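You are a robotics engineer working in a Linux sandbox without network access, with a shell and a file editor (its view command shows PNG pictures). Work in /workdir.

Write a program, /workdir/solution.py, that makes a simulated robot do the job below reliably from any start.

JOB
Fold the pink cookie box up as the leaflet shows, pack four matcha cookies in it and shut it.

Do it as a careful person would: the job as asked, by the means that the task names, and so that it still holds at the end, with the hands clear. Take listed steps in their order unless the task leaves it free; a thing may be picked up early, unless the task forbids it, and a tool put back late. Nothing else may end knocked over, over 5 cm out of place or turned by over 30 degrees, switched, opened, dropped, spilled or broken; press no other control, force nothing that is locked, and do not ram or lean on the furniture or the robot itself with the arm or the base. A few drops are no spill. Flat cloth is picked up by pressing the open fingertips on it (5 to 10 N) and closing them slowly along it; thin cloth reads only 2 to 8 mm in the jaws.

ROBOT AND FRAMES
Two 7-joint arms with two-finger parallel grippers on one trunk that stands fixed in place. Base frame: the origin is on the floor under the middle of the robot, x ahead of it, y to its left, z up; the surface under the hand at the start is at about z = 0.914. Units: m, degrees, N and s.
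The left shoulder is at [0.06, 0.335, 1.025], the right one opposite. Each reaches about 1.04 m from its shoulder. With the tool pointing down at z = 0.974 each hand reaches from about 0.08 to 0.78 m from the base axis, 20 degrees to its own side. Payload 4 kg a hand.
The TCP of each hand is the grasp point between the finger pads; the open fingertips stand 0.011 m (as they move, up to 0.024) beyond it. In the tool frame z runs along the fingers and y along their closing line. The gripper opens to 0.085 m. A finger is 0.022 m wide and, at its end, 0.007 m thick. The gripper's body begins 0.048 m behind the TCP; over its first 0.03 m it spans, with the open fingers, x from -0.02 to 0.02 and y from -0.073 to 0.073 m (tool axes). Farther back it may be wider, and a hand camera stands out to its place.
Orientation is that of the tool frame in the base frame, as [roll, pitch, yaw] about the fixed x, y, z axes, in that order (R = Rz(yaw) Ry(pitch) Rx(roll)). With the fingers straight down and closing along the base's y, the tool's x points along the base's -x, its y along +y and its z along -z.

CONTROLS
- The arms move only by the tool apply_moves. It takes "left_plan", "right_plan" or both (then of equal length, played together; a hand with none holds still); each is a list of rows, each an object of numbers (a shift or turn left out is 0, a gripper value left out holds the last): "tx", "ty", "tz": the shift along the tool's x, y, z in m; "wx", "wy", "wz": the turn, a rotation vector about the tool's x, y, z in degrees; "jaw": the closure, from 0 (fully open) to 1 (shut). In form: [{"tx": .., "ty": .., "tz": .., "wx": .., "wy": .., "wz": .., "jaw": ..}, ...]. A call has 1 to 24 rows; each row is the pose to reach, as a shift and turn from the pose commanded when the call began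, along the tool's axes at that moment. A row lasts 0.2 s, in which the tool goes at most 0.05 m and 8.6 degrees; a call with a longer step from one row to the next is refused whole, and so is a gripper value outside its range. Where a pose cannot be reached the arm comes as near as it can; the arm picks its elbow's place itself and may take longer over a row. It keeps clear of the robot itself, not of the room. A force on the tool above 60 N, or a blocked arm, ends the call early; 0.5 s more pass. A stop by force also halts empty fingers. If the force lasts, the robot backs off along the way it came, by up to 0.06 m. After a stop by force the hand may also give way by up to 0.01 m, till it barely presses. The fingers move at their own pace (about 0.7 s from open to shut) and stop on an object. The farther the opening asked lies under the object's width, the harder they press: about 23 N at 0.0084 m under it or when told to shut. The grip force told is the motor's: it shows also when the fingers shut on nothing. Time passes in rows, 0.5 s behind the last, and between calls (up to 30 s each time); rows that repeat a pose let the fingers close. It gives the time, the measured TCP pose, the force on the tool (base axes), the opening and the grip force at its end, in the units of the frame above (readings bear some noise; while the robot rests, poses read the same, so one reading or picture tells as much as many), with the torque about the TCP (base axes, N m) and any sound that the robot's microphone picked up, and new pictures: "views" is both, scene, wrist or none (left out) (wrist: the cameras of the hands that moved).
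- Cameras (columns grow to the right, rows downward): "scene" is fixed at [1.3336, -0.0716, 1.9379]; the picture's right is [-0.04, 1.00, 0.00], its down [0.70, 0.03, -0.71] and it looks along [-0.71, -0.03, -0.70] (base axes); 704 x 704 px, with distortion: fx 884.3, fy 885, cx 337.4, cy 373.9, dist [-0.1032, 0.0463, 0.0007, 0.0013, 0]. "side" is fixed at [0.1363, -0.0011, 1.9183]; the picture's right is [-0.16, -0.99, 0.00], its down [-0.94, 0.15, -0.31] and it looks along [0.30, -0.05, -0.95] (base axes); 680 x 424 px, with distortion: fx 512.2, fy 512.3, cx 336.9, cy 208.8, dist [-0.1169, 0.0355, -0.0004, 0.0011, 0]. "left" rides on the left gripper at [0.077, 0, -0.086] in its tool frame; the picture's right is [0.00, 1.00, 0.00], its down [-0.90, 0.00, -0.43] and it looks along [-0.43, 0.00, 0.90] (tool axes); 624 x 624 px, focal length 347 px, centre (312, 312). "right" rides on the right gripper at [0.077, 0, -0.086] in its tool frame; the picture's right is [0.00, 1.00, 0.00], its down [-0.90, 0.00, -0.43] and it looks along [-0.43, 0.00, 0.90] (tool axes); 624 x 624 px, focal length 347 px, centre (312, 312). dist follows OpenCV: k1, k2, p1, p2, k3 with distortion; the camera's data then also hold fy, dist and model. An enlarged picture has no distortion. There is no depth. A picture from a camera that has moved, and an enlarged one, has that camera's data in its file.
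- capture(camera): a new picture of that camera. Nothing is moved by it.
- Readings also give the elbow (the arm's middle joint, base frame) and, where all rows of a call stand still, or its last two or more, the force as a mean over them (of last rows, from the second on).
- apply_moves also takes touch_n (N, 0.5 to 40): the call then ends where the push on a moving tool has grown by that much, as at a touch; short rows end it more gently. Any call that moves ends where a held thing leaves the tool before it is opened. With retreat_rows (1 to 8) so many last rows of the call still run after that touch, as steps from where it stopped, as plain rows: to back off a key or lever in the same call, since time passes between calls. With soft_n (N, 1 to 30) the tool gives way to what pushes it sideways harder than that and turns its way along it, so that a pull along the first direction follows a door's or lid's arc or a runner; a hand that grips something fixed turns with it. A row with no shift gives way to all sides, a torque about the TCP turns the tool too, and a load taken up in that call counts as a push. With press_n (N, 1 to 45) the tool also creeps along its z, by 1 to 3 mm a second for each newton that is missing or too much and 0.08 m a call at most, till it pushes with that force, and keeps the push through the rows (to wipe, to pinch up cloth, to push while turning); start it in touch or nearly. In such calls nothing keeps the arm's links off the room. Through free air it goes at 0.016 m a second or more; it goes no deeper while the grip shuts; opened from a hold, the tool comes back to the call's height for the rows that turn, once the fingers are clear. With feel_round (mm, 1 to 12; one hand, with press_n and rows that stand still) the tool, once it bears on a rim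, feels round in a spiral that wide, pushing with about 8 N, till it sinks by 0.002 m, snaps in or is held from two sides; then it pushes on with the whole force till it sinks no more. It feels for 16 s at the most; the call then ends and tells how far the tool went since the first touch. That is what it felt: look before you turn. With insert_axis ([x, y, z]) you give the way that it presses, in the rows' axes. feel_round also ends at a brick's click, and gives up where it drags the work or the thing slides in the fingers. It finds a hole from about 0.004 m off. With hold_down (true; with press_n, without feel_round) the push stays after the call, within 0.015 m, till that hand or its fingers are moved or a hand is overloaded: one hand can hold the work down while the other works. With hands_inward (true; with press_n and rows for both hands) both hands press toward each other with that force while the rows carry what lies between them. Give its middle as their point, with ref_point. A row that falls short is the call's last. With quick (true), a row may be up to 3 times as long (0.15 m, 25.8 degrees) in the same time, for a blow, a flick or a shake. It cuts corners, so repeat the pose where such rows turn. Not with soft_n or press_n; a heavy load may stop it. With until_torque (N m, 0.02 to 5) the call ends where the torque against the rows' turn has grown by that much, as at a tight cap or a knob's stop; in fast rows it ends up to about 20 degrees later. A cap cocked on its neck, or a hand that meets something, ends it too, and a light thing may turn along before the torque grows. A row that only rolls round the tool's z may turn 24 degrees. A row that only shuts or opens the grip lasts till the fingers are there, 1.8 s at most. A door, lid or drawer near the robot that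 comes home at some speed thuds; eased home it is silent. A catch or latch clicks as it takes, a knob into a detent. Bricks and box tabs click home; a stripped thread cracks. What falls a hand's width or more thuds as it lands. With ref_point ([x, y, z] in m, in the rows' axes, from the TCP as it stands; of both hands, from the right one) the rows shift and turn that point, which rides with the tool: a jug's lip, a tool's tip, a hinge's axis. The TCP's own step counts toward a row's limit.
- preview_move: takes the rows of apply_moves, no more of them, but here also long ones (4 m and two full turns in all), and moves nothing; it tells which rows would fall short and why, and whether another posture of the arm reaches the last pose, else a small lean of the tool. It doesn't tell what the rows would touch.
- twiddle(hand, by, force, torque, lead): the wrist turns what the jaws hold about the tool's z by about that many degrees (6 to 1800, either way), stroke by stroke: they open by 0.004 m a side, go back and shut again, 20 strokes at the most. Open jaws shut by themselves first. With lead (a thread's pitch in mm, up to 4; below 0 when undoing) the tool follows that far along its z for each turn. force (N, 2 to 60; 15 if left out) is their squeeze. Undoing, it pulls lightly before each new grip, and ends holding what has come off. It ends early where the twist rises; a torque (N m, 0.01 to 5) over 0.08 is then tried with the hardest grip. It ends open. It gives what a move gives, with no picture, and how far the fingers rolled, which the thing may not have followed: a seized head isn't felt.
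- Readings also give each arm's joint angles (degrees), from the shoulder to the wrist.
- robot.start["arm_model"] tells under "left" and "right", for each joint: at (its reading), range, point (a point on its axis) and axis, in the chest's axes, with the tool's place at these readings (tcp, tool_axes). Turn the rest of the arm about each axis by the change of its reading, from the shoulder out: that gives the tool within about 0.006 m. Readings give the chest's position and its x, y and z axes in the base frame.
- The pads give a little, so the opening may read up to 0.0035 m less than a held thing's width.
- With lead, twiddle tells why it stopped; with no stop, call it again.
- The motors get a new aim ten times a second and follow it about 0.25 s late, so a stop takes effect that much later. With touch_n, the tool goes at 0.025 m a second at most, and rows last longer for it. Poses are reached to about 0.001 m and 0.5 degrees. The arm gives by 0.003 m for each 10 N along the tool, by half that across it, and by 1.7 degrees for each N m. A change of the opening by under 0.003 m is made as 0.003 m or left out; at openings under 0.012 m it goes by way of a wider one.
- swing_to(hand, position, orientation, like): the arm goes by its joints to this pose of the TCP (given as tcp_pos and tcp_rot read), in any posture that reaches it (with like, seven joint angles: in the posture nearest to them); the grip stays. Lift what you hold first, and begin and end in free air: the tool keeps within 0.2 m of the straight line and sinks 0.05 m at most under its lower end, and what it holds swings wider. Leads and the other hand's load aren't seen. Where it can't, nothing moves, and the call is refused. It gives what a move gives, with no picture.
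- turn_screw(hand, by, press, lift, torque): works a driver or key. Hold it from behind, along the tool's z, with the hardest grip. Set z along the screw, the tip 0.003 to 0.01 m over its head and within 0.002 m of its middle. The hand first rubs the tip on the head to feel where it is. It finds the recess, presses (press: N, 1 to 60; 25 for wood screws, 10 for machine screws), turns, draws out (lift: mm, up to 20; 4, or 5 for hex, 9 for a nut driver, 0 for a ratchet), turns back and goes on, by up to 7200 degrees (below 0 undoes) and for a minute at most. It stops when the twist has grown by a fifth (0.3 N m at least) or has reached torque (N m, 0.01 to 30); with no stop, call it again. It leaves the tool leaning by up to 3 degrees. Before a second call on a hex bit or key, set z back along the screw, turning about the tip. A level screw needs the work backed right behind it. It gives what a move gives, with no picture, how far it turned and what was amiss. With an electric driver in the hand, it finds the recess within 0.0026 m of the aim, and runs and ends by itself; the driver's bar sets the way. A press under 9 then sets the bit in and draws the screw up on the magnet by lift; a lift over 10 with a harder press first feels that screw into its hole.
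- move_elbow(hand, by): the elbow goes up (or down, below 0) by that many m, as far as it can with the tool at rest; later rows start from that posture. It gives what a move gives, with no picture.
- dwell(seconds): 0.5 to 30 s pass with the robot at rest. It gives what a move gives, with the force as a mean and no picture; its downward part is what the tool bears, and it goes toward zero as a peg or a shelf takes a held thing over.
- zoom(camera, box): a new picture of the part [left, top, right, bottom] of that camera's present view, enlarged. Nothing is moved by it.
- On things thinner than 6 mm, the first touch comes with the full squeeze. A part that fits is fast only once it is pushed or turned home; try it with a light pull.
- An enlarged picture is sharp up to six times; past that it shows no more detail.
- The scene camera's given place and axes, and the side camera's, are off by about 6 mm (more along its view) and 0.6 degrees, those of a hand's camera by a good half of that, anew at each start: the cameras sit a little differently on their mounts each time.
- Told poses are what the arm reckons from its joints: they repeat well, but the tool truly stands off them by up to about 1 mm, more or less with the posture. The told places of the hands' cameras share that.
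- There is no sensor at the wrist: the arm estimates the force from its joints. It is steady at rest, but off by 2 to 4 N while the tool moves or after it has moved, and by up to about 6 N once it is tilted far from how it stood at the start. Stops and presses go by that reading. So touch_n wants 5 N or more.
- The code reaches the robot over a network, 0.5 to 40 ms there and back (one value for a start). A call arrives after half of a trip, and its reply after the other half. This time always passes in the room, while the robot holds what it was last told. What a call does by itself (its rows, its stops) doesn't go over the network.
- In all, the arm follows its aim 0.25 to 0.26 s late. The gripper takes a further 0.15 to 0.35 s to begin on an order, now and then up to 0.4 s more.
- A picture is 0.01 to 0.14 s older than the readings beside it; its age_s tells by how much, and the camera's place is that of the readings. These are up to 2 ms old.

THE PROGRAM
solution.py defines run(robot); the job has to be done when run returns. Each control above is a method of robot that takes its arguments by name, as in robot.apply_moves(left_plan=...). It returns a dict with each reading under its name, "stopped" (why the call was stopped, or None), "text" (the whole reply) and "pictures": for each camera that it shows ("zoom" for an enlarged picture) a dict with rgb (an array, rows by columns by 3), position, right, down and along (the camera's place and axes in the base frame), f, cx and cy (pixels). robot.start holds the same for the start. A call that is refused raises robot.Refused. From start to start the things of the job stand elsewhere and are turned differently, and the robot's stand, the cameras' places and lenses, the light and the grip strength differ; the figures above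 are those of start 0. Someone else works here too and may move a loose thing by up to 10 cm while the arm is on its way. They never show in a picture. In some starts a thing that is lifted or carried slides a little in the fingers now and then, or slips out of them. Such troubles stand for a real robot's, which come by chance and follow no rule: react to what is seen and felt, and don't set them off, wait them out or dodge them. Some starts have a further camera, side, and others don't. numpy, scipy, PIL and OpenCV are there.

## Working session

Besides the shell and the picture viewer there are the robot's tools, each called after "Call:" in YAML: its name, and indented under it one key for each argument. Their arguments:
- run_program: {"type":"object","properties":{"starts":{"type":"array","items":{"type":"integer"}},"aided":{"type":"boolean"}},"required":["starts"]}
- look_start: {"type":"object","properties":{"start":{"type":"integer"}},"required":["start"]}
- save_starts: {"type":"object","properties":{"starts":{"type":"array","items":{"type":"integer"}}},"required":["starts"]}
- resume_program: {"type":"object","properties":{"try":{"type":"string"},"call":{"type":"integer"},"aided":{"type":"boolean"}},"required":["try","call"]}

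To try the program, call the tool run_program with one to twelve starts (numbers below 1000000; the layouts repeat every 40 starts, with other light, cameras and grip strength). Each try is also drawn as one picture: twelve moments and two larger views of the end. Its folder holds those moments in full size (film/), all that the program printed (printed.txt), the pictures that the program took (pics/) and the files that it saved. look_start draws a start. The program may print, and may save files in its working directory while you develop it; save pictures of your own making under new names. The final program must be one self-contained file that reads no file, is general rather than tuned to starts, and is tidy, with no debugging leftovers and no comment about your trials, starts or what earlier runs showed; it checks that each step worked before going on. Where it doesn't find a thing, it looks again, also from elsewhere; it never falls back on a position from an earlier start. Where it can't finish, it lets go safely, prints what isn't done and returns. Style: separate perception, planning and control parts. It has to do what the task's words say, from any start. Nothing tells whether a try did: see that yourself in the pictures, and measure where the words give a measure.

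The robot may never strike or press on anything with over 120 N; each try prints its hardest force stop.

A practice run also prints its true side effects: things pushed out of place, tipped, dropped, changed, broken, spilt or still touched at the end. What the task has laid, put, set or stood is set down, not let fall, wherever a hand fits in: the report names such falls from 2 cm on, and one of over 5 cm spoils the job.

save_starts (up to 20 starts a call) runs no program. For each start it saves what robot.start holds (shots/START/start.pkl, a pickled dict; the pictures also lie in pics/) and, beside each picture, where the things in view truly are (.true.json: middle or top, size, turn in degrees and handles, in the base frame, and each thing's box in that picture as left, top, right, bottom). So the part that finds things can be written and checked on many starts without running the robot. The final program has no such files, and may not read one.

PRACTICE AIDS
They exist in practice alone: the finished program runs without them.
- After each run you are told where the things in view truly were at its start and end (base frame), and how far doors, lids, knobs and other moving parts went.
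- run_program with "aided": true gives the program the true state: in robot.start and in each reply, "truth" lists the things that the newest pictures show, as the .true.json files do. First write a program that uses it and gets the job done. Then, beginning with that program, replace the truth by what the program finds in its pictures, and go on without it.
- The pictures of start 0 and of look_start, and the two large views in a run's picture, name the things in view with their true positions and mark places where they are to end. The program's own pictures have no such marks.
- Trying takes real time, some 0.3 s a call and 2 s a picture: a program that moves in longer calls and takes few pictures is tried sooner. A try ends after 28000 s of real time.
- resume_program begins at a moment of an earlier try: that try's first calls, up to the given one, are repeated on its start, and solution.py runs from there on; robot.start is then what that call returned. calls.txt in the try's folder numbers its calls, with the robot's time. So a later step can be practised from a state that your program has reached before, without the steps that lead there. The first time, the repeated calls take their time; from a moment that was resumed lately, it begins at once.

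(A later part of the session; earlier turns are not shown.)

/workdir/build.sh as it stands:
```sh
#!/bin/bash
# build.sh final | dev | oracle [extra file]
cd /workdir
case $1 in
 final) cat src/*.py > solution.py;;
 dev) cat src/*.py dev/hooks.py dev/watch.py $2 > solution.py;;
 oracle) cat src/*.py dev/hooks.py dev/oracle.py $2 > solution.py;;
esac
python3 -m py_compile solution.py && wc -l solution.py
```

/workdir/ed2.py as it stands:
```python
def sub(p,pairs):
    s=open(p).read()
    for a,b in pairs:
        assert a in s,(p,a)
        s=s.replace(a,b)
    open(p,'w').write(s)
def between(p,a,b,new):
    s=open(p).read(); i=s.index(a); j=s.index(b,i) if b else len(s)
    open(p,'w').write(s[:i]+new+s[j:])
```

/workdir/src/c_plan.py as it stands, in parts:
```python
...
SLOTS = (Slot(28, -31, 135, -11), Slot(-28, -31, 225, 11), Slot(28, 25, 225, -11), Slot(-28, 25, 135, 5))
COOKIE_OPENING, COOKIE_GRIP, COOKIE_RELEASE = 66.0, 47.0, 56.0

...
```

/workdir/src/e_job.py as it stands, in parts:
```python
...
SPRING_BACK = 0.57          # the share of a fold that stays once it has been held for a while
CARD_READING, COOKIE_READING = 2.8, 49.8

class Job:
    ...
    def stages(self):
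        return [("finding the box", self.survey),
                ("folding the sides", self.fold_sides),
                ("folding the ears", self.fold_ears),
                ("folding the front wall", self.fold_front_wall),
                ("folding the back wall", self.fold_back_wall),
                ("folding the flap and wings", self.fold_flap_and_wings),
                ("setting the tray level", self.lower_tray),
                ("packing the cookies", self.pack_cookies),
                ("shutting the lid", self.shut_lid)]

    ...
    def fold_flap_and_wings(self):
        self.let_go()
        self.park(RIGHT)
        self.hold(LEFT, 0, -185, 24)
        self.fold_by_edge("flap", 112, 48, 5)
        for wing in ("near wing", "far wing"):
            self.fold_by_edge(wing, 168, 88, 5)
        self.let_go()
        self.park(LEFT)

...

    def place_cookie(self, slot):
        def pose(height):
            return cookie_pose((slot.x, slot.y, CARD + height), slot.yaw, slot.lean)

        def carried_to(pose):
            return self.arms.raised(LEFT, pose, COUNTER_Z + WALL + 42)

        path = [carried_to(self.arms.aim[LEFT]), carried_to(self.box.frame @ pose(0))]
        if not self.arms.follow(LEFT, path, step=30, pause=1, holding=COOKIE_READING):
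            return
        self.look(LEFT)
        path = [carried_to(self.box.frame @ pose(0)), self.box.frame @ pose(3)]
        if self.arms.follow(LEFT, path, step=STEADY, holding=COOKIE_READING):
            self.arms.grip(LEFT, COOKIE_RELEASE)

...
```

Call:
resume_program:
  try: "046_start9"
  call: 312
  aided: true

```text
start 9: the program ran to its end; ended at 952 s after 225 calls; force stops 0; side effects: none; picture: runs/052_start9/film.png
truly, at the start (base frame, m): pink cookie box middle [0.465, -0.21, 0.915], turned 170.0 degrees; matcha cookie middle [0.564, 0.045, 0.923], turned 114.0 degrees; pink cookie box inside top [0.464, -0.212, 0.917], turned 170.0 degrees; matcha cookie middle [0.306, 0.033, 0.923], turned -62.0 degrees; matcha cookie middle [0.476, 0.022, 0.923], turned 50.0 degrees; matcha cookie middle [0.398, 0.042, 0.923], turned -9.0 degrees; pink cookie box right front ear middle [0.382, -0.087, 0.915], turned to -0.0 degrees (shut 90.0, open 0.0); pink cookie box inner wall middle [0.492, -0.049, 0.915], turned to 0.0 degrees (shut 90.0, open 0.0); pink cookie box right back ear middle [0.347, -0.298, 0.915], turned to 0.0 degrees (shut 90.0, open 0.0); pink cookie box right side middle [0.364, -0.193, 0.915], turned to -0.0 degrees (shut 90.0, open 0.0); pink cookie box wall top middle [0.487, -0.077, 0.915], turned to -0.0 degrees (shut 90.0, open 0.0); pink cookie box back wall middle [0.447, -0.315, 0.915], turned to -0.0 degrees (shut 90.0, open 0.0); pink cookie box front wall middle [0.482, -0.105, 0.915], turned to -0.0 degrees (shut 90.0, open 0.0); pink cookie box right lid wing middle [0.339, -0.404, 0.915], turned to 0.0 degrees (shut 90.0, open 0.0); pink cookie box lid middle [0.43, -0.416, 0.915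], turned to 0.0 degrees (shut 90.0, open 0.0); pink cookie box left back ear middle [0.547, -0.332, 0.915], turned to 0.0 degrees (shut 90.0, open 0.0)
truly, at the end (base frame, m): pink cookie box middle [0.401, -0.132, 0.915], turned -180.0 degrees; matcha cookie middle [0.565, 0.046, 0.923], turned 114.0 degrees; pink cookie box inside top [0.401, -0.134, 0.917], turned -180.0 degrees; matcha cookie middle [0.305, 0.032, 0.923], turned -62.0 degrees; matcha cookie middle [0.477, 0.023, 0.923], turned 49.0 degrees; matcha cookie middle [0.398, 0.041, 0.923], turned -10.0 degrees; pink cookie box front wall middle [0.401, -0.05, 0.941], turned to 89.4 degrees (shut 90.0, open 0.0); pink cookie box wall top middle [0.401, -0.054, 0.965], turned to 91.1 degrees (shut 90.0, open 0.0); pink cookie box inner wall middle [0.401, -0.057, 0.941], turned to 88.1 degrees (shut 90.0, open 0.0); pink cookie box left front ear middle [0.448, -0.053, 0.941], turned to 89.6 degrees (shut 90.0, open 0.0); pink cookie box lid flap middle [0.403, -0.364, 1.066], turned to 65.7 degrees (shut 90.0, open 0.0); pink cookie box right side middle [0.325, -0.133, 0.941], turned to 89.5 degrees (shut 90.0, open 0.0); pink cookie box left side middle [0.478, -0.132, 0.941], turned to 89.5 degrees (shut 90.0, open 0.0); pink cookie box right lid wing middle [0.333, -0.301, 1.014], turned to 97.6 degrees (shut 90.0, open 0.0); pink cookie box lid middle [0.403, -0.311, 0.997], turned to -0.2 degrees (shut 90.0, open 0.0); pink cookie box left lid wing middle [0.472, -0.301, 1.014], turned to 96.3 degrees (shut 90.0, open 0.0)
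truly, parts that move: pink cookie box right front ear turns from 90 (shut) to 0 (open) degrees: -0 at the start, -0 to -0 on the way, -0 at the end; pink cookie box inner wall turns from 90 (shut) to 0 (open) degrees: 0 at the start, 0 to 88.1 on the way, 88.1 at the end; pink cookie box right back ear turns from 90 (shut) to 0 (open) degrees: 0 at the start, 0 to 0 on the way, 0 at the end; pink cookie box right side turns from 90 (shut) to 0 (open) degrees: -0 at the start, -0 to 89.5 on the way, 89.5 at the end; pink cookie box wall top turns from 90 (shut) to 0 (open) degrees: -0 at the start, -0 to 91.1 on the way, 91.1 at the end; pink cookie box back wall turns from 90 (shut) to 0 (open) degrees: -0 at the start, -0 to -0 on the way, -0 at the end; pink cookie box front wall turns from 90 (shut) to 0 (open) degrees: -0 at the start, -0 to 89.4 on the way, 89.4 at the end; pink cookie box right lid wing turns from 90 (shut) to 0 (open) degrees: 0 at the start, 0 to 97.6 on the way, 97.6 at the end
```

```bash
cd /workdir && cat runs/052_start9/log.txt; cat runs/052_start9/printed.txt
```

```text
0 46 135 -11 47.9/9.3 47.9/8.4 w47.9/8.0 47.9/8.9
0 46 150 5 49.2/11.1 49.2/10.5 w49.2/11.0 49.2/10.8
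0 46 165 -11 48.5/6.7 47.9/7.3 w47.9/7.3 47.9/7.6
0 46 180 11 49.2/9.9 49.2/10.6 w49.2/10.8 49.2/10.7
0 46 195 -20 48.5/10.6 48.8/8.2 w48.8/8.6 48.8/7.7
0 46 210 11 48.8/7.9 49.2/7.8 w49.2/7.5 48.8/8.0
0 46 225 -11 48.8/10.4 48.8/10.9 w48.8/10.9 49.2/11.6
1 45.5 135 -11 47.5/6.7 47.5/8.7 w47.5/9.0 47.5/5.2
1 45.5 150 5 48.8/12.8 48.8/11.4 w48.8/10.8 48.8/10.3
1 45.5 165 -11 48.5/11.0 48.5/13.7 w48.5/13.5 48.8/11.6
1 45.5 180 11 48.8/13.3 48.8/14.5 w48.8/13.7 48.8/13.7
1 45.5 195 -20 47.9/9.9 47.9/8.7 w47.9/8.1 47.9/8.3
1 45.5 210 11 49.2/11.2 48.8/14.8 w48.8/14.6 48.8/14.6
1 45.5 225 -11 48.5/11.2 48.5/10.5 w48.5/10.5 48.5/13.6
2 45 135 -11 48.8/14.9 48.8/14.8 w48.8/15.1 48.8/14.9
2 45 150 5 48.5/14.4 48.5/13.8 w48.5/14.1 48.5/13.7
2 45 165 -11 48.8/14.5 48.8/14.4 w48.8/14.8 48.8/15.1
2 45 180 11 47.9/12.0 47.9/10.6 w47.9/10.8 47.9/11.2
2 45 195 -20 48.8/14.1 48.5/13.8 w48.5/13.3 48.8/16.7
2 45 210 11 48.8/15.2 48.8/12.9 w48.8/13.4 48.5/15.1
2 45 225 -11 48.5/14.2 48.5/14.5 w48.5/14.6 48.5/15.6
3 44.5 135 -11 48.8/16.1 48.8/15.4 w48.8/15.0 48.8/18.3
3 44.5 150 5 48.5/14.6 48.5/15.0 w48.5/16.0 48.5/14.8
3 44.5 165 -11 48.5/15.1 48.5/15.0 w48.5/14.7 48.5/15.3
3 44.5 180 11 47.5/10.2 47.5/10.8 w47.5/10.2 47.5/10.6
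3 44.5 195 -20 47.5/14.2 47.5/13.8 w47.5/13.8 47.5/14.4
3 44.5 210 11 48.8/18.2 48.8/15.6 w48.8/14.9 48.8/18.6
3 44.5 225 -11 48.5/14.7 48.5/15.3 w48.5/14.8 48.5/15.1
```

```bash
cd /workdir; python3 - <<'E'
from ed2 import *
sub('src/c_plan.py',[('''COOKIE_OPENING, COOKIE_GRIP, COOKIE_RELEASE = 66.0, 47.0, 56.0''','''# The grip is asked 3 to 4 mm under a cookie's width: nearer to it, the jaws drive on and dent it.
COOKIE_OPENING, COOKIE_GRIP, COOKIE_RELEASE = 66.0, 45.2, 56.0''')])
sub('src/e_job.py',[('2.8, 49.8','2.8, 48.2'),('"flap", 112, 48','"flap", 106, 48')])
E
./build.sh oracle
```

```text
1392 solution.py
```

Call:
run_program:
  starts: [1,2,7,10,12,15,17,19]
  aided: true

```text
start 1: the program ran to its end; ended at 740 s after 409 calls; force stops 0; side effects: none; picture: runs/053_start1/film.png
truly, at the start (base frame, m): pink cookie box middle [0.653, -0.16, 0.915], turned 160.0 degrees; matcha cookie middle [0.581, 0.132, 0.923], turned -6.0 degrees; pink cookie box inside top [0.652, -0.162, 0.917], turned 160.0 degrees; matcha cookie middle [0.702, 0.186, 0.923], turned 104.0 degrees; matcha cookie middle [0.664, 0.105, 0.923], turned 52.0 degrees; matcha cookie middle [0.508, 0.127, 0.923], turned -80.0 degrees; pink cookie box right back ear middle [0.522, -0.227, 0.915], turned to 0.0 degrees (shut 90.0, open 0.0); pink cookie box right side middle [0.557, -0.126, 0.915], turned to -0.0 degrees (shut 90.0, open 0.0); pink cookie box right lid wing middle [0.496, -0.329, 0.915], turned to 0.0 degrees (shut 90.0, open 0.0); pink cookie box right front ear middle [0.593, -0.025, 0.915], turned to -0.0 degrees (shut 90.0, open 0.0); pink cookie box back wall middle [0.617, -0.261, 0.915], turned to -0.0 degrees (shut 90.0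, open 0.0); pink cookie box lid middle [0.583, -0.357, 0.915], turned to 0.0 degrees (shut 90.0, open 0.0)
truly, at the end (base frame, m): pink cookie box middle [0.548, -0.109, 0.915], turned -180.0 degrees; pink cookie box inside top [0.548, -0.111, 0.917], turned -180.0 degrees; pink cookie box right back ear middle [0.5, -0.188, 0.941], turned to 89.4 degrees (shut 90.0, open 0.0); pink cookie box back wall middle [0.548, -0.192, 0.941], turned to 87.6 degrees (shut 90.0, open 0.0); pink cookie box right lid wing middle [0.478, -0.114, 0.945], turned to 98.1 degrees (shut 90.0, open 0.0); pink cookie box right side middle [0.471, -0.11, 0.941], turned to 89.4 degrees (shut 90.0, open 0.0); pink cookie box left back ear middle [0.597, -0.187, 0.941], turned to 89.5 degrees (shut 90.0, open 0.0); pink cookie box lid middle [0.548, -0.116, 0.964], turned to 93.3 degrees (shut 90.0, open 0.0)
truly, parts that move: pink cookie box right back ear turns from 90 (shut) to 0 (open) degrees: 0 at the start, -27.8 to 156.5 on the way, 89.4 at the end; pink cookie box right side turns from 90 (shut) to 0 (open) degrees: -0 at the start, -0 to 146.1 on the way, 89.4 at the end; pink cookie box right lid wing turns from 90 (shut) to 0 (open) degrees: 0 at the start, 0 to 168.6 on the way, 98.1 at the end; pink cookie box right front ear turns from 90 (shut) to 0 (open) degrees: -0 at the start, -27.8 to 150 on the way, 89.6 at the end; pink cookie box back wall turns from 90 (shut) to 0 (open) degrees: -0 at the start, -0.1 to 90.5 on the way, 87.6 at the end; pink cookie box lid turns from 90 (shut) to 0 (open) degrees: 0 at the start, -0.3 to 93.3 on the way, 93.3 at the end; pink cookie box lid flap turns from 90 (shut) to 0 (open) degrees: 0 at the start, 0 to 107.8 on the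 way, 86.4 at the end; pink cookie box left lid wing turns from 90 (shut) to 0 (open) degrees: 0 at the start, 0 to 166.4 on the way, 96.6 at the end
The box is folded, packed with four cookies and shut.

start 2: the program ran to its end; ended at 714 s after 393 calls; force stops 0; side effects: none; picture: runs/053_start2/film.png
truly, at the start (base frame, m): pink cookie box middle [0.612, -0.11, 0.915], turned 169.0 degrees; matcha cookie middle [0.668, 0.205, 0.923], turned 60.0 degrees; pink cookie box inside top [0.612, -0.112, 0.917], turned 169.0 degrees; matcha cookie middle [0.517, 0.119, 0.923], turned -92.0 degrees; matcha cookie middle [0.589, 0.159, 0.923], turned -3.0 degrees; matcha cookie middle [0.737, 0.122, 0.923], turned 89.0 degrees; pink cookie box right side middle [0.512, -0.091, 0.915], turned to -0.0 degrees (shut 90.0, open 0.0); pink cookie box right back ear middle [0.492, -0.195, 0.915], turned to 0.0 degrees (shut 90.0, open 0.0); pink cookie box right front ear middle [0.533, 0.015, 0.915], turned to -0.0 degrees (shut 90.0, open 0.0); pink cookie box right lid wing middle [0.481, -0.3, 0.915], turned to 0.0 degrees (shut 90.0, open 0.0); pink cookie box back wall middle [0.591, -0.215, 0.915], turned to -0.0 degrees (shut 90.0, open 0.0); pink cookie box inner wall middle [0.644, 0.05, 0.915], turned to 0.0 degrees (shut 90.0, open 0.0); pink cookie box wall top middle [0.638, 0.022, 0.915], turned to -0.0 degrees (shut 90.0, open 0.0); pink cookie box front wall middle [0.633, -0.006, 0.915], turned to -0.0 degrees (shut 90.0, open 0.0); pink cookie box lid middle [0.571, -0.315, 0.915], turned to 0.0 degrees (shut 90.0, open 0.0); pink cookie box left side middle [0.712, -0.13, 0.915], turned to -0.0 degrees (shut 90.0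, open 0.0)
truly, at the end (base frame, m): pink cookie box middle [0.546, -0.088, 0.915], turned -180.0 degrees; pink cookie box inside top [0.546, -0.089, 0.917], turned -180.0 degrees; pink cookie box back wall middle [0.546, -0.17, 0.941], turned to 87.6 degrees (shut 90.0, open 0.0); pink cookie box right lid wing middle [0.476, -0.093, 0.944], turned to 96.4 degrees (shut 90.0, open 0.0); pink cookie box right side middle [0.469, -0.088, 0.941], turned to 89.5 degrees (shut 90.0, open 0.0); pink cookie box left back ear middle [0.595, -0.166, 0.941], turned to 89.6 degrees (shut 90.0, open 0.0); pink cookie box lid middle [0.546, -0.095, 0.964], turned to 93.8 degrees (shut 90.0, open 0.0); pink cookie box left lid wing middle [0.615, -0.091, 0.944], turned to 96.8 degrees (shut 90.0, open 0.0)
truly, parts that move: pink cookie box right side turns from 90 (shut) to 0 (open) degrees: -0 at the start, -0 to 144.3 on the way, 89.5 at the end; pink cookie box right back ear turns from 90 (shut) to 0 (open) degrees: 0 at the start, -22.9 to 157.7 on the way, 89.4 at the end; pink cookie box right front ear turns from 90 (shut) to 0 (open) degrees: -0 at the start, -22.9 to 151.5 on the way, 89.6 at the end; pink cookie box right lid wing turns from 90 (shut) to 0 (open) degrees: 0 at the start, 0 to 165.6 on the way, 96.4 at the end; pink cookie box back wall turns from 90 (shut) to 0 (open) degrees: -0 at the start, -0.2 to 90.5 on the way, 87.6 at the end; pink cookie box inner wall turns from 90 (shut) to 0 (open) degrees: 0 at the start, 0 to 107.8 on the way, 93.3 at the end; pink cookie box wall top turns from 90 (shut) to 0 (open) degrees: -0 at the start, -0 to 98.2 on the way, 85.8 at the end; pink cookie box front wall turns from 90 (shut) to 0 (open) degrees: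 -0 at the start, -0 to 90.5 on the way, 89.4 at the end
The box is folded, packed with four cookies and shut.

start 7: the program ran to its end; ended at 724 s after 402 calls; force stops 0; side effects: none; picture: runs/053_start7/film.png
truly, at the start (base frame, m): pink cookie box middle [0.417, -0.109, 0.915], turned -162.0 degrees; matcha cookie middle [0.406, 0.169, 0.923], turned -36.0 degrees; pink cookie box inside top [0.418, -0.111, 0.917], turned -162.0 degrees; matcha cookie middle [0.491, 0.114, 0.923], turned 20.0 degrees; matcha cookie middle [0.453, 0.269, 0.923], turned -60.0 degrees; matcha cookie middle [0.598, 0.188, 0.923], turned 128.0 degrees; pink cookie box inner wall middle [0.367, 0.046, 0.915], turned to 0.0 degrees (shut 90.0, open 0.0); pink cookie box right side middle [0.32, -0.14, 0.915], turned to -0.0 degrees (shut 90.0, open 0.0); pink cookie box wall top middle [0.376, 0.02, 0.915], turned to -0.0 degrees (shut 90.0, open 0.0); pink cookie box right front ear middle [0.288, -0.038, 0.915], turned to -0.0 degrees (shut 90.0, open 0.0); pink cookie box front wall middle [0.384, -0.007, 0.915], turned to -0.0 degrees (shut 90.0, open 0.0); pink cookie box left front ear middle [0.481, 0.024, 0.915], turned to -0.0 degrees (shut 90.0, open 0.0); pink cookie box right back ear middle [0.353, -0.241, 0.915], turned to 0.0 degrees (shut 90.0, open 0.0); pink cookie box back wall middle [0.45, -0.211, 0.915], turned to -0.0 degrees (shut 90.0, open 0.0); pink cookie box left side middle [0.514, -0.078, 0.915], turned to -0.0 degrees (shut 90.0, open 0.0); white rose middle [0.702, 0.536, 0.93], turned -103.0 degrees
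truly, at the end (base frame, m): pink cookie box middle [0.452, -0.087, 0.915], turned -180.0 degrees; pink cookie box back wall middle [0.452, -0.17, 0.941], turned to 87.6 degrees (shut 90.0, open 0.0); pink cookie box left back ear middle [0.5, -0.165, 0.941], turned to 89.4 degrees (shut 90.0, open 0.0); pink cookie box right lid wing middle [0.382, -0.091, 0.945], turned to 97.1 degrees (shut 90.0, open 0.0); pink cookie box lid middle [0.452, -0.094, 0.964], turned to 93.6 degrees (shut 90.0, open 0.0); pink cookie box right side middle [0.375, -0.087, 0.941], turned to 89.5 degrees (shut 90.0, open 0.0); white rose middle [0.702, 0.536, 0.93], turned -103.0 degrees; white rose middle [0.726, 0.572, 0.942], turned -143.0 degrees; pink cookie box left lid wing middle [0.521, -0.091, 0.945], turned to 96.6 degrees (shut 90.0, open 0.0); white rose middle [0.719, 0.499, 0.93], turned -99.0 degrees; pink cookie box left side middle [0.528, -0.087, 0.941], turned to 89.7 degrees (shut 90.0, open 0.0); pink cookie box wall top middle [0.451, -0.008, 0.965], turned to 92.0 degrees (shut 90.0, open 0.0); white rose middle [0.744, 0.523, 0.93], turned -96.0 degrees; pink cookie box lid flap middle [0.451, -0.017, 0.942], turned to 86.1 degrees (shut 90.0, open 0.0); white rose middle [0.762, 0.569, 0.943], turned -64.0 degrees; pink cookie box inner wall middle [0.451, -0.012, 0.941], turned to 87.2 degrees (shut 90.0, open 0.0)
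truly, parts that move: pink cookie box inner wall turns from 90 (shut) to 0 (open) degrees: 0 at the start, 0 to 109.1 on the way, 87.2 at the end; pink cookie box right side turns from 90 (shut) to 0 (open) degrees: -0 at the start, -0 to 145.9 on the way, 89.5 at the end; pink cookie box wall top turns from 90 (shut) to 0 (open) degrees: -0 at the start, -0 to 98.2 on the way, 92 at the end; pink cookie box right front ear turns from 90 (shut) to 0 (open) degrees: -0 at the start, -27.4 to 150.6 on the way, 89.6 at the end; pink cookie box front wall turns from 90 (shut) to 0 (open) degrees: -0 at the start, -0 to 90.5 on the way, 89.4 at the end; pink cookie box left front ear turns from 90 (shut) to 0 (open) degrees: -0 at the start, -27.9 to 148.8 on the way, 89.6 at the end; pink cookie box right back ear turns from 90 (shut) to 0 (open) degrees: 0 at the start, -27.3 to 157.5 on the way, 89.4 at the end; pink cookie box back wall turns from 90 (shut) to 0 (open) degrees: -0 at the start, -0.3 to 90.5 on the way, 87.6 at the end
The box is folded, packed with four cookies and shut.

start 10: the program ran to its end; ended at 717 s after 392 calls; force stops 0; side effects: none; picture: runs/053_start10/film.png
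truly, at the start (base frame, m): pink cookie box middle [0.591, -0.133, 0.915], turned 148.0 degrees; matcha cookie middle [0.535, 0.091, 0.923], turned -3.0 degrees; pink cookie box inside top [0.59, -0.134, 0.917], turned 148.0 degrees; matcha cookie middle [0.752, 0.099, 0.923], turned 103.0 degrees; matcha cookie middle [0.516, 0.166, 0.923], turned -78.0 degrees; matcha cookie middle [0.643, 0.109, 0.923], turned 50.0 degrees; pink cookie box right back ear middle [0.448, -0.169, 0.915], turned to 0.0 degrees (shut 90.0, open 0.0); pink cookie box right lid wing middle [0.402, -0.264, 0.915], turned to 0.0 degrees (shut 90.0, open 0.0); pink cookie box back wall middle [0.534, -0.223, 0.915], turned to -0.0 degrees (shut 90.0, open 0.0); pink cookie box right side middle [0.504, -0.079, 0.915], turned to -0.0 degrees (shut 90.0, open 0.0); pink cookie box lid middle [0.481, -0.31, 0.915], turned to -0.0 degrees (shut 90.0, open 0.0); pink cookie box lid flap middle [0.43, -0.392, 0.915], turned to 0.0 degrees (shut 90.0, open 0.0); pink cookie box left back ear middle [0.621, -0.276, 0.915], turned to 0.0 degrees (shut 90.0, open 0.0); pink cookie box left lid wing middle [0.557, -0.36, 0.915], turned to 0.0 degrees (shut 90.0, open 0.0); pink cookie box right front ear middle [0.561, 0.012, 0.915], turned to -0.0 degrees (shut 90.0, open 0.0); pink cookie box left side middle [0.677, -0.186, 0.915], turned to -0.0 degrees (shut 90.0, open 0.0)
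truly, at the end (base frame, m): pink cookie box middle [0.548, -0.109, 0.915], turned -180.0 degrees; pink cookie box inside top [0.548, -0.111, 0.917], turned -180.0 degrees; pink cookie box back wall middle [0.548, -0.192, 0.941], turned to 87.6 degrees (shut 90.0, open 0.0); pink cookie box right lid wing middle [0.478, -0.114, 0.945], turned to 96.7 degrees (shut 90.0, open 0.0); pink cookie box right side middle [0.471, -0.11, 0.941], turned to 89.6 degrees (shut 90.0, open 0.0); pink cookie box left back ear middle [0.597, -0.188, 0.941], turned to 89.4 degrees (shut 90.0, open 0.0); pink cookie box lid middle [0.548, -0.116, 0.964], turned to 93.5 degrees (shut 90.0, open 0.0)
truly, parts that move: pink cookie box right back ear turns from 90 (shut) to 0 (open) degrees: 0 at the start, -24.8 to 156.7 on the way, 89.4 at the end; pink cookie box right lid wing turns from 90 (shut) to 0 (open) degrees: 0 at the start, 0 to 166.2 on the way, 96.7 at the end; pink cookie box back wall turns from 90 (shut) to 0 (open) degrees: -0 at the start, -0.1 to 90.5 on the way, 87.6 at the end; pink cookie box right side turns from 90 (shut) to 0 (open) degrees: -0 at the start, -0 to 145.1 on the way, 89.6 at the end; pink cookie box lid turns from 90 (shut) to 0 (open) degrees: -0 at the start, -0.3 to 93.5 on the way, 93.5 at the end; pink cookie box lid flap turns from 90 (shut) to 0 (open) degrees: 0 at the start, 0 to 105 on the way, 86.3 at the end; pink cookie box left back ear turns from 90 (shut) to 0 (open) degrees: 0 at the start, -27.9 to 156.3 on the way, 89.4 at the end; pink cookie box left lid wing turns from 90 (shut) to 0 (open) degrees: 0 at the start, 0 to 166.2 on the way, 96.1 at the end
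The box is folded, packed with four cookies and shut.

start 12: the program ran to its end; ended at 690 s after 380 calls; force stops 0; side effects: none; picture: runs/053_start12/film.png
truly, at the start (base frame, m): pink cookie box middle [0.483, -0.129, 0.915], turned -180.0 degrees; matcha cookie middle [0.307, 0.119, 0.923], turned -90.0 degrees; pink cookie box inside top [0.483, -0.13, 0.917], turned -180.0 degrees; matcha cookie middle [0.383, 0.128, 0.923], turned -28.0 degrees; matcha cookie middle [0.573, 0.133, 0.923], turned 120.0 degrees; matcha cookie middle [0.474, 0.123, 0.923], turned 50.0 degrees; pink cookie box right side middle [0.381, -0.129, 0.915], turned to -0.0 degrees (shut 90.0, open 0.0); pink cookie box right back ear middle [0.382, -0.235, 0.915], turned to 0.0 degrees (shut 90.0, open 0.0); pink cookie box back wall middle [0.483, -0.236, 0.915], turned to -0.0 degrees (shut 90.0, open 0.0); pink cookie box right front ear middle [0.381, -0.021, 0.915], turned to -0.0 degrees (shut 90.0, open 0.0); pink cookie box front wall middle [0.483, -0.022, 0.915], turned to -0.0 degrees (shut 90.0, open 0.0); pink cookie box left side middle [0.585, -0.129, 0.915], turned to -0.0 degrees (shut 90.0, open 0.0); pink cookie box left back ear middle [0.585, -0.235, 0.915], turned to 0.0 degrees (shut 90.0, open 0.0); pink cookie box wall top middle [0.483, 0.006, 0.915], turned to -0.0 degrees (shut 90.0, open 0.0); pink cookie box right lid wing middle [0.392, -0.34, 0.915], turned to 0.0 degrees (shut 90.0, open 0.0); pink cookie box lid middle [0.483, -0.337, 0.915], turned to 0.0 degrees (shut 90.0, open 0.0)
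truly, at the end (base frame, m): pink cookie box middle [0.403, -0.122, 0.915], turned 180.0 degrees; pink cookie box inside top [0.403, -0.123, 0.917], turned 180.0 degrees; pink cookie box right back ear middle [0.354, -0.2, 0.941], turned to 89.5 degrees (shut 90.0, open 0.0); pink cookie box back wall middle [0.403, -0.204, 0.941], turned to 87.6 degrees (shut 90.0, open 0.0); pink cookie box left back ear middle [0.452, -0.2, 0.941], turned to 89.4 degrees (shut 90.0, open 0.0); white rose middle [0.652, 0.486, 0.93], turned -103.0 degrees; white rose middle [0.676, 0.522, 0.942], turned -143.0 degrees; pink cookie box lid middle [0.403, -0.129, 0.964], turned to 93.3 degrees (shut 90.0, open 0.0); pink cookie box right lid wing middle [0.334, -0.125, 0.945], turned to 97.5 degrees (shut 90.0, open 0.0); pink cookie box right side middle [0.327, -0.121, 0.941], turned to 89.4 degrees (shut 90.0, open 0.0); pink cookie box left lid wing middle [0.473, -0.126, 0.945], turned to 96.6 degrees (shut 90.0, open 0.0); white rose middle [0.669, 0.449, 0.93], turned -99.0 degrees; pink cookie box left side middle [0.48, -0.122, 0.941], turned to 89.5 degrees (shut 90.0, open 0.0); white rose middle [0.712, 0.519, 0.943], turned -64.0 degrees; white rose middle [0.694, 0.473, 0.93], turned -96.0 degrees; pink cookie box wall top middle [0.404, -0.043, 0.966], turned to 89.0 degrees (shut 90.0, open 0.0)
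truly, parts that move: pink cookie box right side turns from 90 (shut) to 0 (open) degrees: -0 at the start, -0 to 145.2 on the way, 89.4 at the end; pink cookie box right back ear turns from 90 (shut) to 0 (open) degrees: 0 at the start, -25.3 to 157.4 on the way, 89.5 at the end; pink cookie box back wall turns from 90 (shut) to 0 (open) degrees: -0 at the start, -0.1 to 90.5 on the way, 87.6 at the end; pink cookie box right front ear turns from 90 (shut) to 0 (open) degrees: -0 at the start, -25.3 to 151.2 on the way, 89.6 at the end; pink cookie box front wall turns from 90 (shut) to 0 (open) degrees: -0 at the start, -0 to 90.5 on the way, 89.4 at the end; pink cookie box left side turns from 90 (shut) to 0 (open) degrees: -0 at the start, -0 to 146.6 on the way, 89.5 at the end; pink cookie box left back ear turns from 90 (shut) to 0 (open) degrees: 0 at the start, -27.9 to 157.3 on the way, 89.4 at the end; pink cookie box wall top turns from 90 (shut) to 0 (open) degrees: -0 at the start, -0 to 98.1 on the way, 89 at the end
The box is folded, packed with four cookies and shut.

start 15: the program ran to its end; ended at 747 s after 419 calls; force stops 0; side effects: none; picture: runs/053_start15/film.png
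truly, at the start (base frame, m): pink cookie box middle [0.606, -0.231, 0.915], turned 162.0 degrees; matcha cookie middle [0.626, 0.022, 0.923], turned 50.0 degrees; pink cookie box inside top [0.606, -0.233, 0.917], turned 162.0 degrees; matcha cookie middle [0.516, 0.02, 0.923], turned -45.0 degrees; matcha cookie middle [0.588, 0.106, 0.923], turned -74.0 degrees; matcha cookie middle [0.711, 0.007, 0.923], turned 139.0 degrees; pink cookie box right back ear middle [0.477, -0.301, 0.915], turned to 0.0 degrees (shut 90.0, open 0.0); pink cookie box right front ear middle [0.542, -0.098, 0.915], turned to -0.0 degrees (shut 90.0, open 0.0); pink cookie box right side middle [0.509, -0.2, 0.915], turned to -0.0 degrees (shut 90.0, open 0.0); pink cookie box right lid wing middle [0.455, -0.405, 0.915], turned to 0.0 degrees (shut 90.0, open 0.0); pink cookie box back wall middle [0.574, -0.333, 0.915], turned to -0.0 degrees (shut 90.0, open 0.0); pink cookie box inner wall middle [0.656, -0.076, 0.915], turned to 0.0 degrees (shut 90.0, open 0.0); pink cookie box wall top middle [0.647, -0.102, 0.915], turned to -0.0 degrees (shut 90.0, open 0.0); pink cookie box front wall middle [0.639, -0.129, 0.915], turned to -0.0 degrees (shut 90.0, open 0.0); pink cookie box lid middle [0.543, -0.429, 0.915], turned to 0.0 degrees (shut 90.0, open 0.0)
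truly, at the end (base frame, m): pink cookie box middle [0.497, -0.128, 0.915], turned 180.0 degrees; pink cookie box back wall middle [0.497, -0.21, 0.941], turned to 87.6 degrees (shut 90.0, open 0.0); pink cookie box right lid wing middle [0.427, -0.132, 0.945], turned to 97.1 degrees (shut 90.0, open 0.0); pink cookie box left back ear middle [0.545, -0.206, 0.941], turned to 89.5 degrees (shut 90.0, open 0.0); pink cookie box right side middle [0.42, -0.128, 0.941], turned to 89.5 degrees (shut 90.0, open 0.0); pink cookie box lid middle [0.497, -0.135, 0.964], turned to 93.3 degrees (shut 90.0, open 0.0); pink cookie box left lid wing middle [0.567, -0.132, 0.945], turned to 95.9 degrees (shut 90.0, open 0.0); pink cookie box left side middle [0.574, -0.128, 0.941], turned to 89.4 degrees (shut 90.0, open 0.0); pink cookie box wall top middle [0.497, -0.049, 0.966], turned to 87.7 degrees (shut 90.0, open 0.0); pink cookie box lid flap middle [0.497, -0.057, 0.943], turned to 86.5 degrees (shut 90.0, open 0.0); pink cookie box inner wall middle [0.497, -0.053, 0.941], turned to 91.5 degrees (shut 90.0, open 0.0)
truly, parts that move: pink cookie box right back ear turns from 90 (shut) to 0 (open) degrees: 0 at the start, -24.3 to 155.9 on the way, 89.4 at the end; pink cookie box right front ear turns from 90 (shut) to 0 (open) degrees: -0 at the start, -24.3 to 152.7 on the way, 89.6 at the end; pink cookie box right side turns from 90 (shut) to 0 (open) degrees: -0 at the start, -0 to 144.8 on the way, 89.5 at the end; pink cookie box right lid wing turns from 90 (shut) to 0 (open) degrees: 0 at the start, 0 to 166.8 on the way, 97.1 at the end; pink cookie box back wall turns from 90 (shut) to 0 (open) degrees: -0 at the start, -0.2 to 90.5 on the way, 87.6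 at the end; pink cookie box inner wall turns from 90 (shut) to 0 (open) degrees: 0 at the start, 0 to 110.1 on the way, 91.5 at the end; pink cookie box wall top turns from 90 (shut) to 0 (open) degrees: -0 at the start, -0 to 98.2 on the way, 87.7 at the end; pink cookie box front wall turns from 90 (shut) to 0 (open) degrees: -0 at the start, -0 to 90.6 on the way, 89.4 at the end
The box is folded, packed with four cookies and shut.

start 17: the program ran to its end; ended at 722 s after 398 calls; force stops 0; side effects: none; picture: runs/053_start17/film.png
truly, at the start (base frame, m): pink cookie box middle [0.535, -0.112, 0.915], turned 176.0 degrees; matcha cookie middle [0.353, 0.033, 0.923], turned -101.0 degrees; pink cookie box inside top [0.535, -0.113, 0.917], turned 176.0 degrees; matcha cookie middle [0.397, 0.131, 0.923], turned -18.0 degrees; matcha cookie middle [0.59, 0.151, 0.923], turned 98.0 degrees; matcha cookie middle [0.487, 0.178, 0.923], turned 29.0 degrees; pink cookie box right side middle [0.434, -0.104, 0.915], turned to -0.0 degrees (shut 90.0, open 0.0); pink cookie box right back ear middle [0.426, -0.21, 0.915], turned to 0.0 degrees (shut 90.0, open 0.0); pink cookie box right front ear middle [0.442, 0.003, 0.915], turned to -0.0 degrees (shut 90.0, open 0.0); pink cookie box inner wall middle [0.547, 0.051, 0.915], turned to 0.0 degrees (shut 90.0, open 0.0); pink cookie box back wall middle [0.527, -0.218, 0.915], turned to -0.0 degrees (shut 90.0, open 0.0); white rose middle [0.702, 0.486, 0.93], turned -103.0 degrees; pink cookie box front wall middle [0.543, -0.005, 0.915], turned to -0.0 degrees (shut 90.0, open 0.0); pink cookie box right lid wing middle [0.428, -0.316, 0.915], turned to 0.0 degrees (shut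 90.0, open 0.0); pink cookie box wall top middle [0.545, 0.023, 0.915], turned to -0.0 degrees (shut 90.0, open 0.0); white rose middle [0.719, 0.449, 0.93], turned -99.0 degrees
truly, at the end (base frame, m): pink cookie box middle [0.451, -0.108, 0.915], turned -179.0 degrees; pink cookie box inside top [0.451, -0.11, 0.917], turned -179.0 degrees; pink cookie box back wall middle [0.452, -0.191, 0.941], turned to 87.6 degrees (shut 90.0, open 0.0); pink cookie box left back ear middle [0.501, -0.186, 0.941], turned to 89.4 degrees (shut 90.0, open 0.0); pink cookie box right lid wing middle [0.381, -0.114, 0.945], turned to 97.1 degrees (shut 90.0, open 0.0); pink cookie box lid middle [0.451, -0.115, 0.964], turned to 93.5 degrees (shut 90.0, open 0.0); pink cookie box right side middle [0.374, -0.11, 0.941], turned to 89.5 degrees (shut 90.0, open 0.0); white rose middle [0.702, 0.486, 0.93], turned -103.0 degrees; white rose middle [0.726, 0.522, 0.942], turned -143.0 degrees; pink cookie box left lid wing middle [0.521, -0.112, 0.945], turned to 96.0 degrees (shut 90.0, open 0.0); pink cookie box left side middle [0.528, -0.107, 0.941], turned to 89.4 degrees (shut 90.0, open 0.0); white rose middle [0.719, 0.449, 0.93], turned -99.0 degrees; pink cookie box wall top middle [0.45, -0.03, 0.966], turned to 89.3 degrees (shut 90.0, open 0.0); pink cookie box lid flap middle [0.45, -0.038, 0.942], turned to 86.2 degrees (shut 90.0, open 0.0); pink cookie box inner wall middle [0.45, -0.034, 0.941], turned to 89.9 degrees (shut 90.0, open 0.0); pink cookie box front wall middle [0.45, -0.027, 0.941], turned to 89.4 degrees (shut 90.0, open 0.0)
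truly, parts that move: pink cookie box right side turns from 90 (shut) to 0 (open) degrees: -0 at the start, -0 to 145.3 on the way, 89.5 at the end; pink cookie box right back ear turns from 90 (shut) to 0 (open) degrees: 0 at the start, -25.4 to 158.5 on the way, 89.4 at the end; pink cookie box right front ear turns from 90 (shut) to 0 (open) degrees: -0 at the start, -25.4 to 149.7 on the way, 89.6 at the end; pink cookie box inner wall turns from 90 (shut) to 0 (open) degrees: 0 at the start, 0 to 109.1 on the way, 89.9 at the end; pink cookie box back wall turns from 90 (shut) to 0 (open) degrees: -0 at the start, -0.2 to 90.5 on the way, 87.6 at the end; pink cookie box front wall turns from 90 (shut) to 0 (open) degrees: -0 at the start, -0 to 90.5 on the way, 89.4 at the end; pink cookie box right lid wing turns from 90 (shut) to 0 (open) degrees: 0 at the start, 0 to 166.9 on the way, 97.1 at the end; pink cookie box wall top turns from 90 (shut) to 0 (open) degrees: -0 at the start, -0 to 98.1 on the way, 89.3 at the end
The box is folded, packed with four cookies and shut.

start 19: the program ran to its end; ended at 725 s after 399 calls; force stops 0; side effects: none; picture: runs/053_start19/film.png
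truly, at the start (base frame, m): pink cookie box middle [0.535, -0.197, 0.915], turned 164.0 degrees; matcha cookie middle [0.483, 0.047, 0.923], turned -42.0 degrees; pink cookie box inside top [0.534, -0.199, 0.917], turned 164.0 degrees; matcha cookie middle [0.65, 0.041, 0.923], turned 96.0 degrees; matcha cookie middle [0.57, 0.067, 0.923], turned 36.0 degrees; matcha cookie middle [0.4, -0.004, 0.923], turned -86.0 degrees; pink cookie box right front ear middle [0.467, -0.066, 0.915], turned to -0.0 degrees (shut 90.0, open 0.0); pink cookie box right side middle [0.437, -0.169, 0.915], turned to -0.0 degrees (shut 90.0, open 0.0); pink cookie box right back ear middle [0.408, -0.271, 0.915], turned to 0.0 degrees (shut 90.0, open 0.0); pink cookie box inner wall middle [0.58, -0.041, 0.915], turned to 0.0 degrees (shut 90.0, open 0.0); white rose middle [0.752, 0.386, 0.93], turned -103.0 degrees; pink cookie box wall top middle [0.572, -0.068, 0.915], turned to -0.0 degrees (shut 90.0, open 0.0); white rose middle [0.769, 0.349, 0.93], turned -99.0 degrees; pink cookie box front wall middle [0.565, -0.095, 0.915], turned to -0.0 degrees (shut 90.0, open 0.0); pink cookie box right lid wing middle [0.389, -0.375, 0.915], turned to 0.0 degrees (shut 90.0, open 0.0); pink cookie box back wall middle [0.505, -0.3, 0.915], turned to -0.0 degrees (shut 90.0, open 0.0)
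truly, at the end (base frame, m): pink cookie box middle [0.481, -0.148, 0.915], turned -180.0 degrees; pink cookie box back wall middle [0.481, -0.231, 0.941], turned to 87.6 degrees (shut 90.0, open 0.0); pink cookie box left back ear middle [0.53, -0.227, 0.941], turned to 89.4 degrees (shut 90.0, open 0.0); pink cookie box right lid wing middle [0.412, -0.153, 0.945], turned to 97.9 degrees (shut 90.0, open 0.0); pink cookie box right side middle [0.404, -0.149, 0.941], turned to 89.5 degrees (shut 90.0, open 0.0); pink cookie box lid middle [0.481, -0.156, 0.964], turned to 93.2 degrees (shut 90.0, open 0.0); pink cookie box left lid wing middle [0.551, -0.152, 0.945], turned to 95.5 degrees (shut 90.0, open 0.0); pink cookie box left side middle [0.558, -0.148, 0.941], turned to 89.5 degrees (shut 90.0, open 0.0); pink cookie box wall top middle [0.48, -0.07, 0.965], turned to 90.7 degrees (shut 90.0, open 0.0); pink cookie box lid flap middle [0.48, -0.078, 0.943], turned to 86.5 degrees (shut 90.0, open 0.0); pink cookie box inner wall middle [0.48, -0.074, 0.941], turned to 88.5 degrees (shut 90.0, open 0.0); pink cookie box front wall middle [0.48, -0.067, 0.941], turned to 89.4 degrees (shut 90.0, open 0.0)
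truly, parts that move: pink cookie box right front ear turns from 90 (shut) to 0 (open) degrees: -0 at the start, -27.9 to 150.8 on the way, 89.6 at the end; pink cookie box right side turns from 90 (shut) to 0 (open) degrees: -0 at the start, -0 to 146.6 on the way, 89.5 at the end; pink cookie box right back ear turns from 90 (shut) to 0 (open) degrees: 0 at the start, -27.9 to 156.9 on the way, 89.4 at the end; pink cookie box inner wall turns from 90 (shut) to 0 (open) degrees: 0 at the start, 0 to 109.5 on the way, 88.5 at the end; pink cookie box wall top turns from 90 (shut) to 0 (open) degrees: -0 at the start, -0 to 98.1 on the way, 90.7 at the end; pink cookie box front wall turns from 90 (shut) to 0 (open) degrees: -0 at the start, -0 to 90.5 on the way, 89.4 at the end; pink cookie box right lid wing turns from 90 (shut) to 0 (open) degrees: 0 at the start, 0 to 168.4 on the way, 97.9 at the end; pink cookie box back wall turns from 90 (shut) to 0 (open) degrees: -0 at the start, -0.2 to 90.5 on the way, 87.6 at the end
The box is folded, packed with four cookies and shut.
```

```bash
cd /workdir; cp -r src /tmp/src_v2; for s in 1 2 7 10 12 15 17 19; do echo "== $s"; grep -v "^cookies\|approach" runs/053_start$s/log.txt | sed 's/fold_flap_and_wings\/fold_by_edge/W/; s/fold_sides\/fold_by_edge/S/; s/([-0-9. ]*)//; s/fold_front_wall/F/g; s/fold_ears\/fold_ear/E/; s/; the commanded pose.*//; s/place_cookie//; s/pack_cookies//' | tr '\n' '|' | tr -s ' '| cut -c1-1100; echo; done
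```

```text
== 1
survey |80 S ns=22|109 S nbe=-13 ns=87 nfe=-13|136 fold_sides/put_in_place |164 S fs=24|192 S fbe=-14 fs=87 ffe=-14|209 E fbe=92 fs=81|226 E nbe=92 ns=81|252 E ffe=87|269 E nfe=87|282 F/level_ears ns=87 fs=87|300 F/fold_by_edge fw=39 wt=5|334 F fs=89 fw=90 nfe=90 wt=78 iw=101 ffe=90| ! 339 F/latch_front_wall click, click|364 fold_back_wall/put_in_place |401 fold_back_wall bw=39|435 W flap=31|453 W flap=62|471 W nwg=26|492 W nwg=99|508 W fwg=24|528 W fwg=97|553 lower_tray bw=40| ! 568 / stopped in row 3 (left hand): the held thing left the tool| ! 576 / stopped in row 3 (left hand): the held thing left the tool|586 / |604 / |620 / |638 / |689 shut_lid/take_over_lid lid=69 bw=89|709 shut_lid/tuck_lid flap=91 lid=87 bw=87|734 shut_lid flap=86 lid=93 bw=88|

== 2
survey |80 S ns=22|108 S nbe=-10 ns=86 nfe=-10|133 fold_sides/put_in_place |163 S fs=26|191 S fbe=-13 fs=87 ffe=-13|208 E fbe=91 fs=82|225 E nbe=92 ns=79|251 E ffe=87|268 E nfe=88|281 F/level_ears ns=87 fs=88|299 F/fold_by_edge fw=38 wt=6| ! 324 F/roll_front_wall stopped in row 5 (left hand): the held thing left the tool|333 F fw=90 wt=78 iw=101 ffe=90| ! 338 F/latch_front_wall click, click|364 fold_back_wall/put_in_place |402 fold_back_wall bw=39|435 W flap=29|452 W flap=64|468 W nwg=26|488 W nwg=97|503 W fwg=27|523 W fwg=98|547 lower_tray bw=41|565 / |581 / |597 / |613 / |661 shut_lid/take_over_lid lid=70 bw=89|682 shut_lid/tuck_lid flap=91 lid=87 bw=87|706 shut_lid flap=86 lid=94 bw=88|

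== 7
survey |76 S ns=22|106 S nbe=-13 ns=87 nfe=-13|130 fold_sides/put_in_place |160 S fs=26|188 S fbe=-14 fs=87 ffe=-14|204 E fbe=91 fs=81|221 E nbe=91 ns=81|247 E ffe=86|264 E nfe=88|277 F/level_ears ns=88 fs=88|295 F/fold_by_edge fw=38 wt=8|328 F fs=90 fw=90 wt=78 ffe=90 iw=101| ! 332 F/latch_front_wall click, click|358 fold_back_wall/put_in_place |394 fold_back_wall bw=39|427 W flap=26|444 W flap=61|461 W nwg=22|480 W nwg=98|495 W fwg=27|515 W fwg=97|540 lower_tray bw=40|557 / |573 / | ! 589 / stopped in row 14 (left hand): the held thing left the tool|606 / |624 / |672 shut_lid/take_over_lid lid=71 bw=89|692 shut_lid/tuck_lid lid=87 bw=87 flap=91|717 shut_lid lid=94 bw=88 flap=86|

== 10
survey |78 S ns=22|107 S nbe=-12 ns=86 nfe=-12|132 fold_sides/put_in_place |161 S fs=26|190 S fbe=-13 fs=87 ffe=-13|207 E fbe=91 fs=81|224 E nbe=91 ns=80|251 E ffe=87|268 E nfe=87|280 F/level_ears ns=87 fs=88|299 F/fold_by_edge fw=40 wt=3| ! 323 F/roll_front_wall stopped in row 5 (left hand): the held thing left the tool| ! 325 F/roll_front_wall stopped in row 3 (left hand): the held thing left the tool|335 F ffe=90 fw=90 wt=78 iw=101| ! 339 F/latch_front_wall click, click|365 fold_back_wall/put_in_place |402 fold_back_wall bw=39|435 W flap=27|452 W flap=60|468 W nwg=25|488 W nwg=97|504 W fwg=26|524 W fwg=97|549 lower_tray bw=41|567 / |584 / |601 / |617 / |667 shut_lid/take_over_lid lid=70 bw=89|687 shut_lid/tuck_lid flap=91 lid=86 bw=87|711 shut_lid flap=86 lid=94 bw=88|

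== 12
survey |78 S ns=21|108 S nbe=-12 ns=87 nfe=-12|133 fold_sides/put_in_place |163 S fs=24|191 S fbe=-14 fs=87 ffe=-14|209 E fbe=92 fs=82|227 E nbe=92 ns=81|254 E ffe=87|271 E nfe=88|284 F/level_ears ns=87 fs=88|303 F/fold_by_edge fw=37 wt=9|336 F fw=90 wt=77 iw=102| ! 341 F/latch_front_wall click, click|377 fold_back_wall bw=39|411 W flap=25|429 W flap=63|445 W nwg=22|465 W nwg=98|482 W fwg=25|502 W fwg=97|526 lower_tray bw=40|545 / |560 / |576 / |592 / |639 shut_lid/take_over_lid lid=69 bw=90|658 shut_lid/tuck_lid lid=87 bw=87 flap=91|683 shut_lid lid=93 bw=88 flap=86|

== 15
survey |80 S ns=21|109 S nbe=-11 ns=86 nfe=-11|135 fold_sides/put_in_place |165 S fs=26|194 S fbe=-13 fs=87 ffe=-13|211 E fbe=92 fs=81|228 E nbe=91 ns=81|255 E ffe=85|272 E nfe=89|285 F/level_ears ns=87 fs=88|304 F/fold_by_edge fw=37 wt=9|338 F ns=90 fw=90 fs=90 wt=70 iw=109 ffe=90|362 F fw=90 wt=73 iw=106| ! 366 F/latch_front_wall click, click|391 fold_back_wall/put_in_place |429 fold_back_wall bw=39|463 W flap=31|479 W flap=62|496 W nwg=25|515 W nwg=98|531 W fwg=29|550 W fwg=97|574 lower_tray bw=40|593 / |617 / |633 / |650 / |697 shut_lid/take_over_lid lid=70 bw=89|716 shut_lid/tuck_lid lid=87 bw=87 flap=91|740 shut_lid lid=93 bw=88 flap=86|

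== 17
survey |77 S ns=22|107 S nbe=-12 ns=87 nfe=-12|131 fold_sides/put_in_place |161 S fs=25|189 S fbe=-13 fs=87 ffe=-13|206 E fbe=92 fs=80|224 E nbe=92 ns=81|250 E ffe=87|267 E nfe=87|280 F/level_ears ns=87 fs=88|299 F/fold_by_edge fw=38 wt=8| ! 323 F/roll_front_wall stopped in row 5 (left hand): the held thing left the tool|334 F fw=90 nfe=90 wt=77 ffe=90 iw=102| ! 338 F/latch_front_wall click, click|365 fold_back_wall/put_in_place |402 fold_back_wall bw=39|436 W flap=25|453 W flap=61|469 W nwg=23|489 W nwg=98|504 W fwg=26|524 W fwg=97|548 lower_tray bw=40|574 / |590 / |607 / |622 / |670 shut_lid/take_over_lid lid=69 bw=90|690 shut_lid/tuck_lid lid=87 flap=91 bw=87|714 shut_lid lid=94 flap=86 bw=88|

== 19
survey |80 S ns=22|108 S nbe=-14 ns=87 nfe=-14|134 fold_sides/put_in_place |164 S fs=24|192 S fbe=-14 fs=87 ffe=-14|209 E fbe=92 fs=80|226 E nbe=92 ns=81|252 E ffe=87|268 E nfe=87|282 F/level_ears ns=88 fs=88|300 F/fold_by_edge fw=38 wt=8|334 F fw=90 wt=77 ffe=90 iw=102| ! 339 F/latch_front_wall click, click|367 fold_back_wall/put_in_place |406 fold_back_wall bw=39|439 W flap=25|456 W flap=60|472 W nwg=23|492 W nwg=99|508 W fwg=26|528 W fwg=96|554 lower_tray bw=41|572 / |588 / |604 / |626 / |674 shut_lid/take_over_lid lid=70 bw=89|693 shut_lid/tuck_lid lid=87 bw=87 flap=91|717 shut_lid lid=93 bw=88 flap=86|
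```

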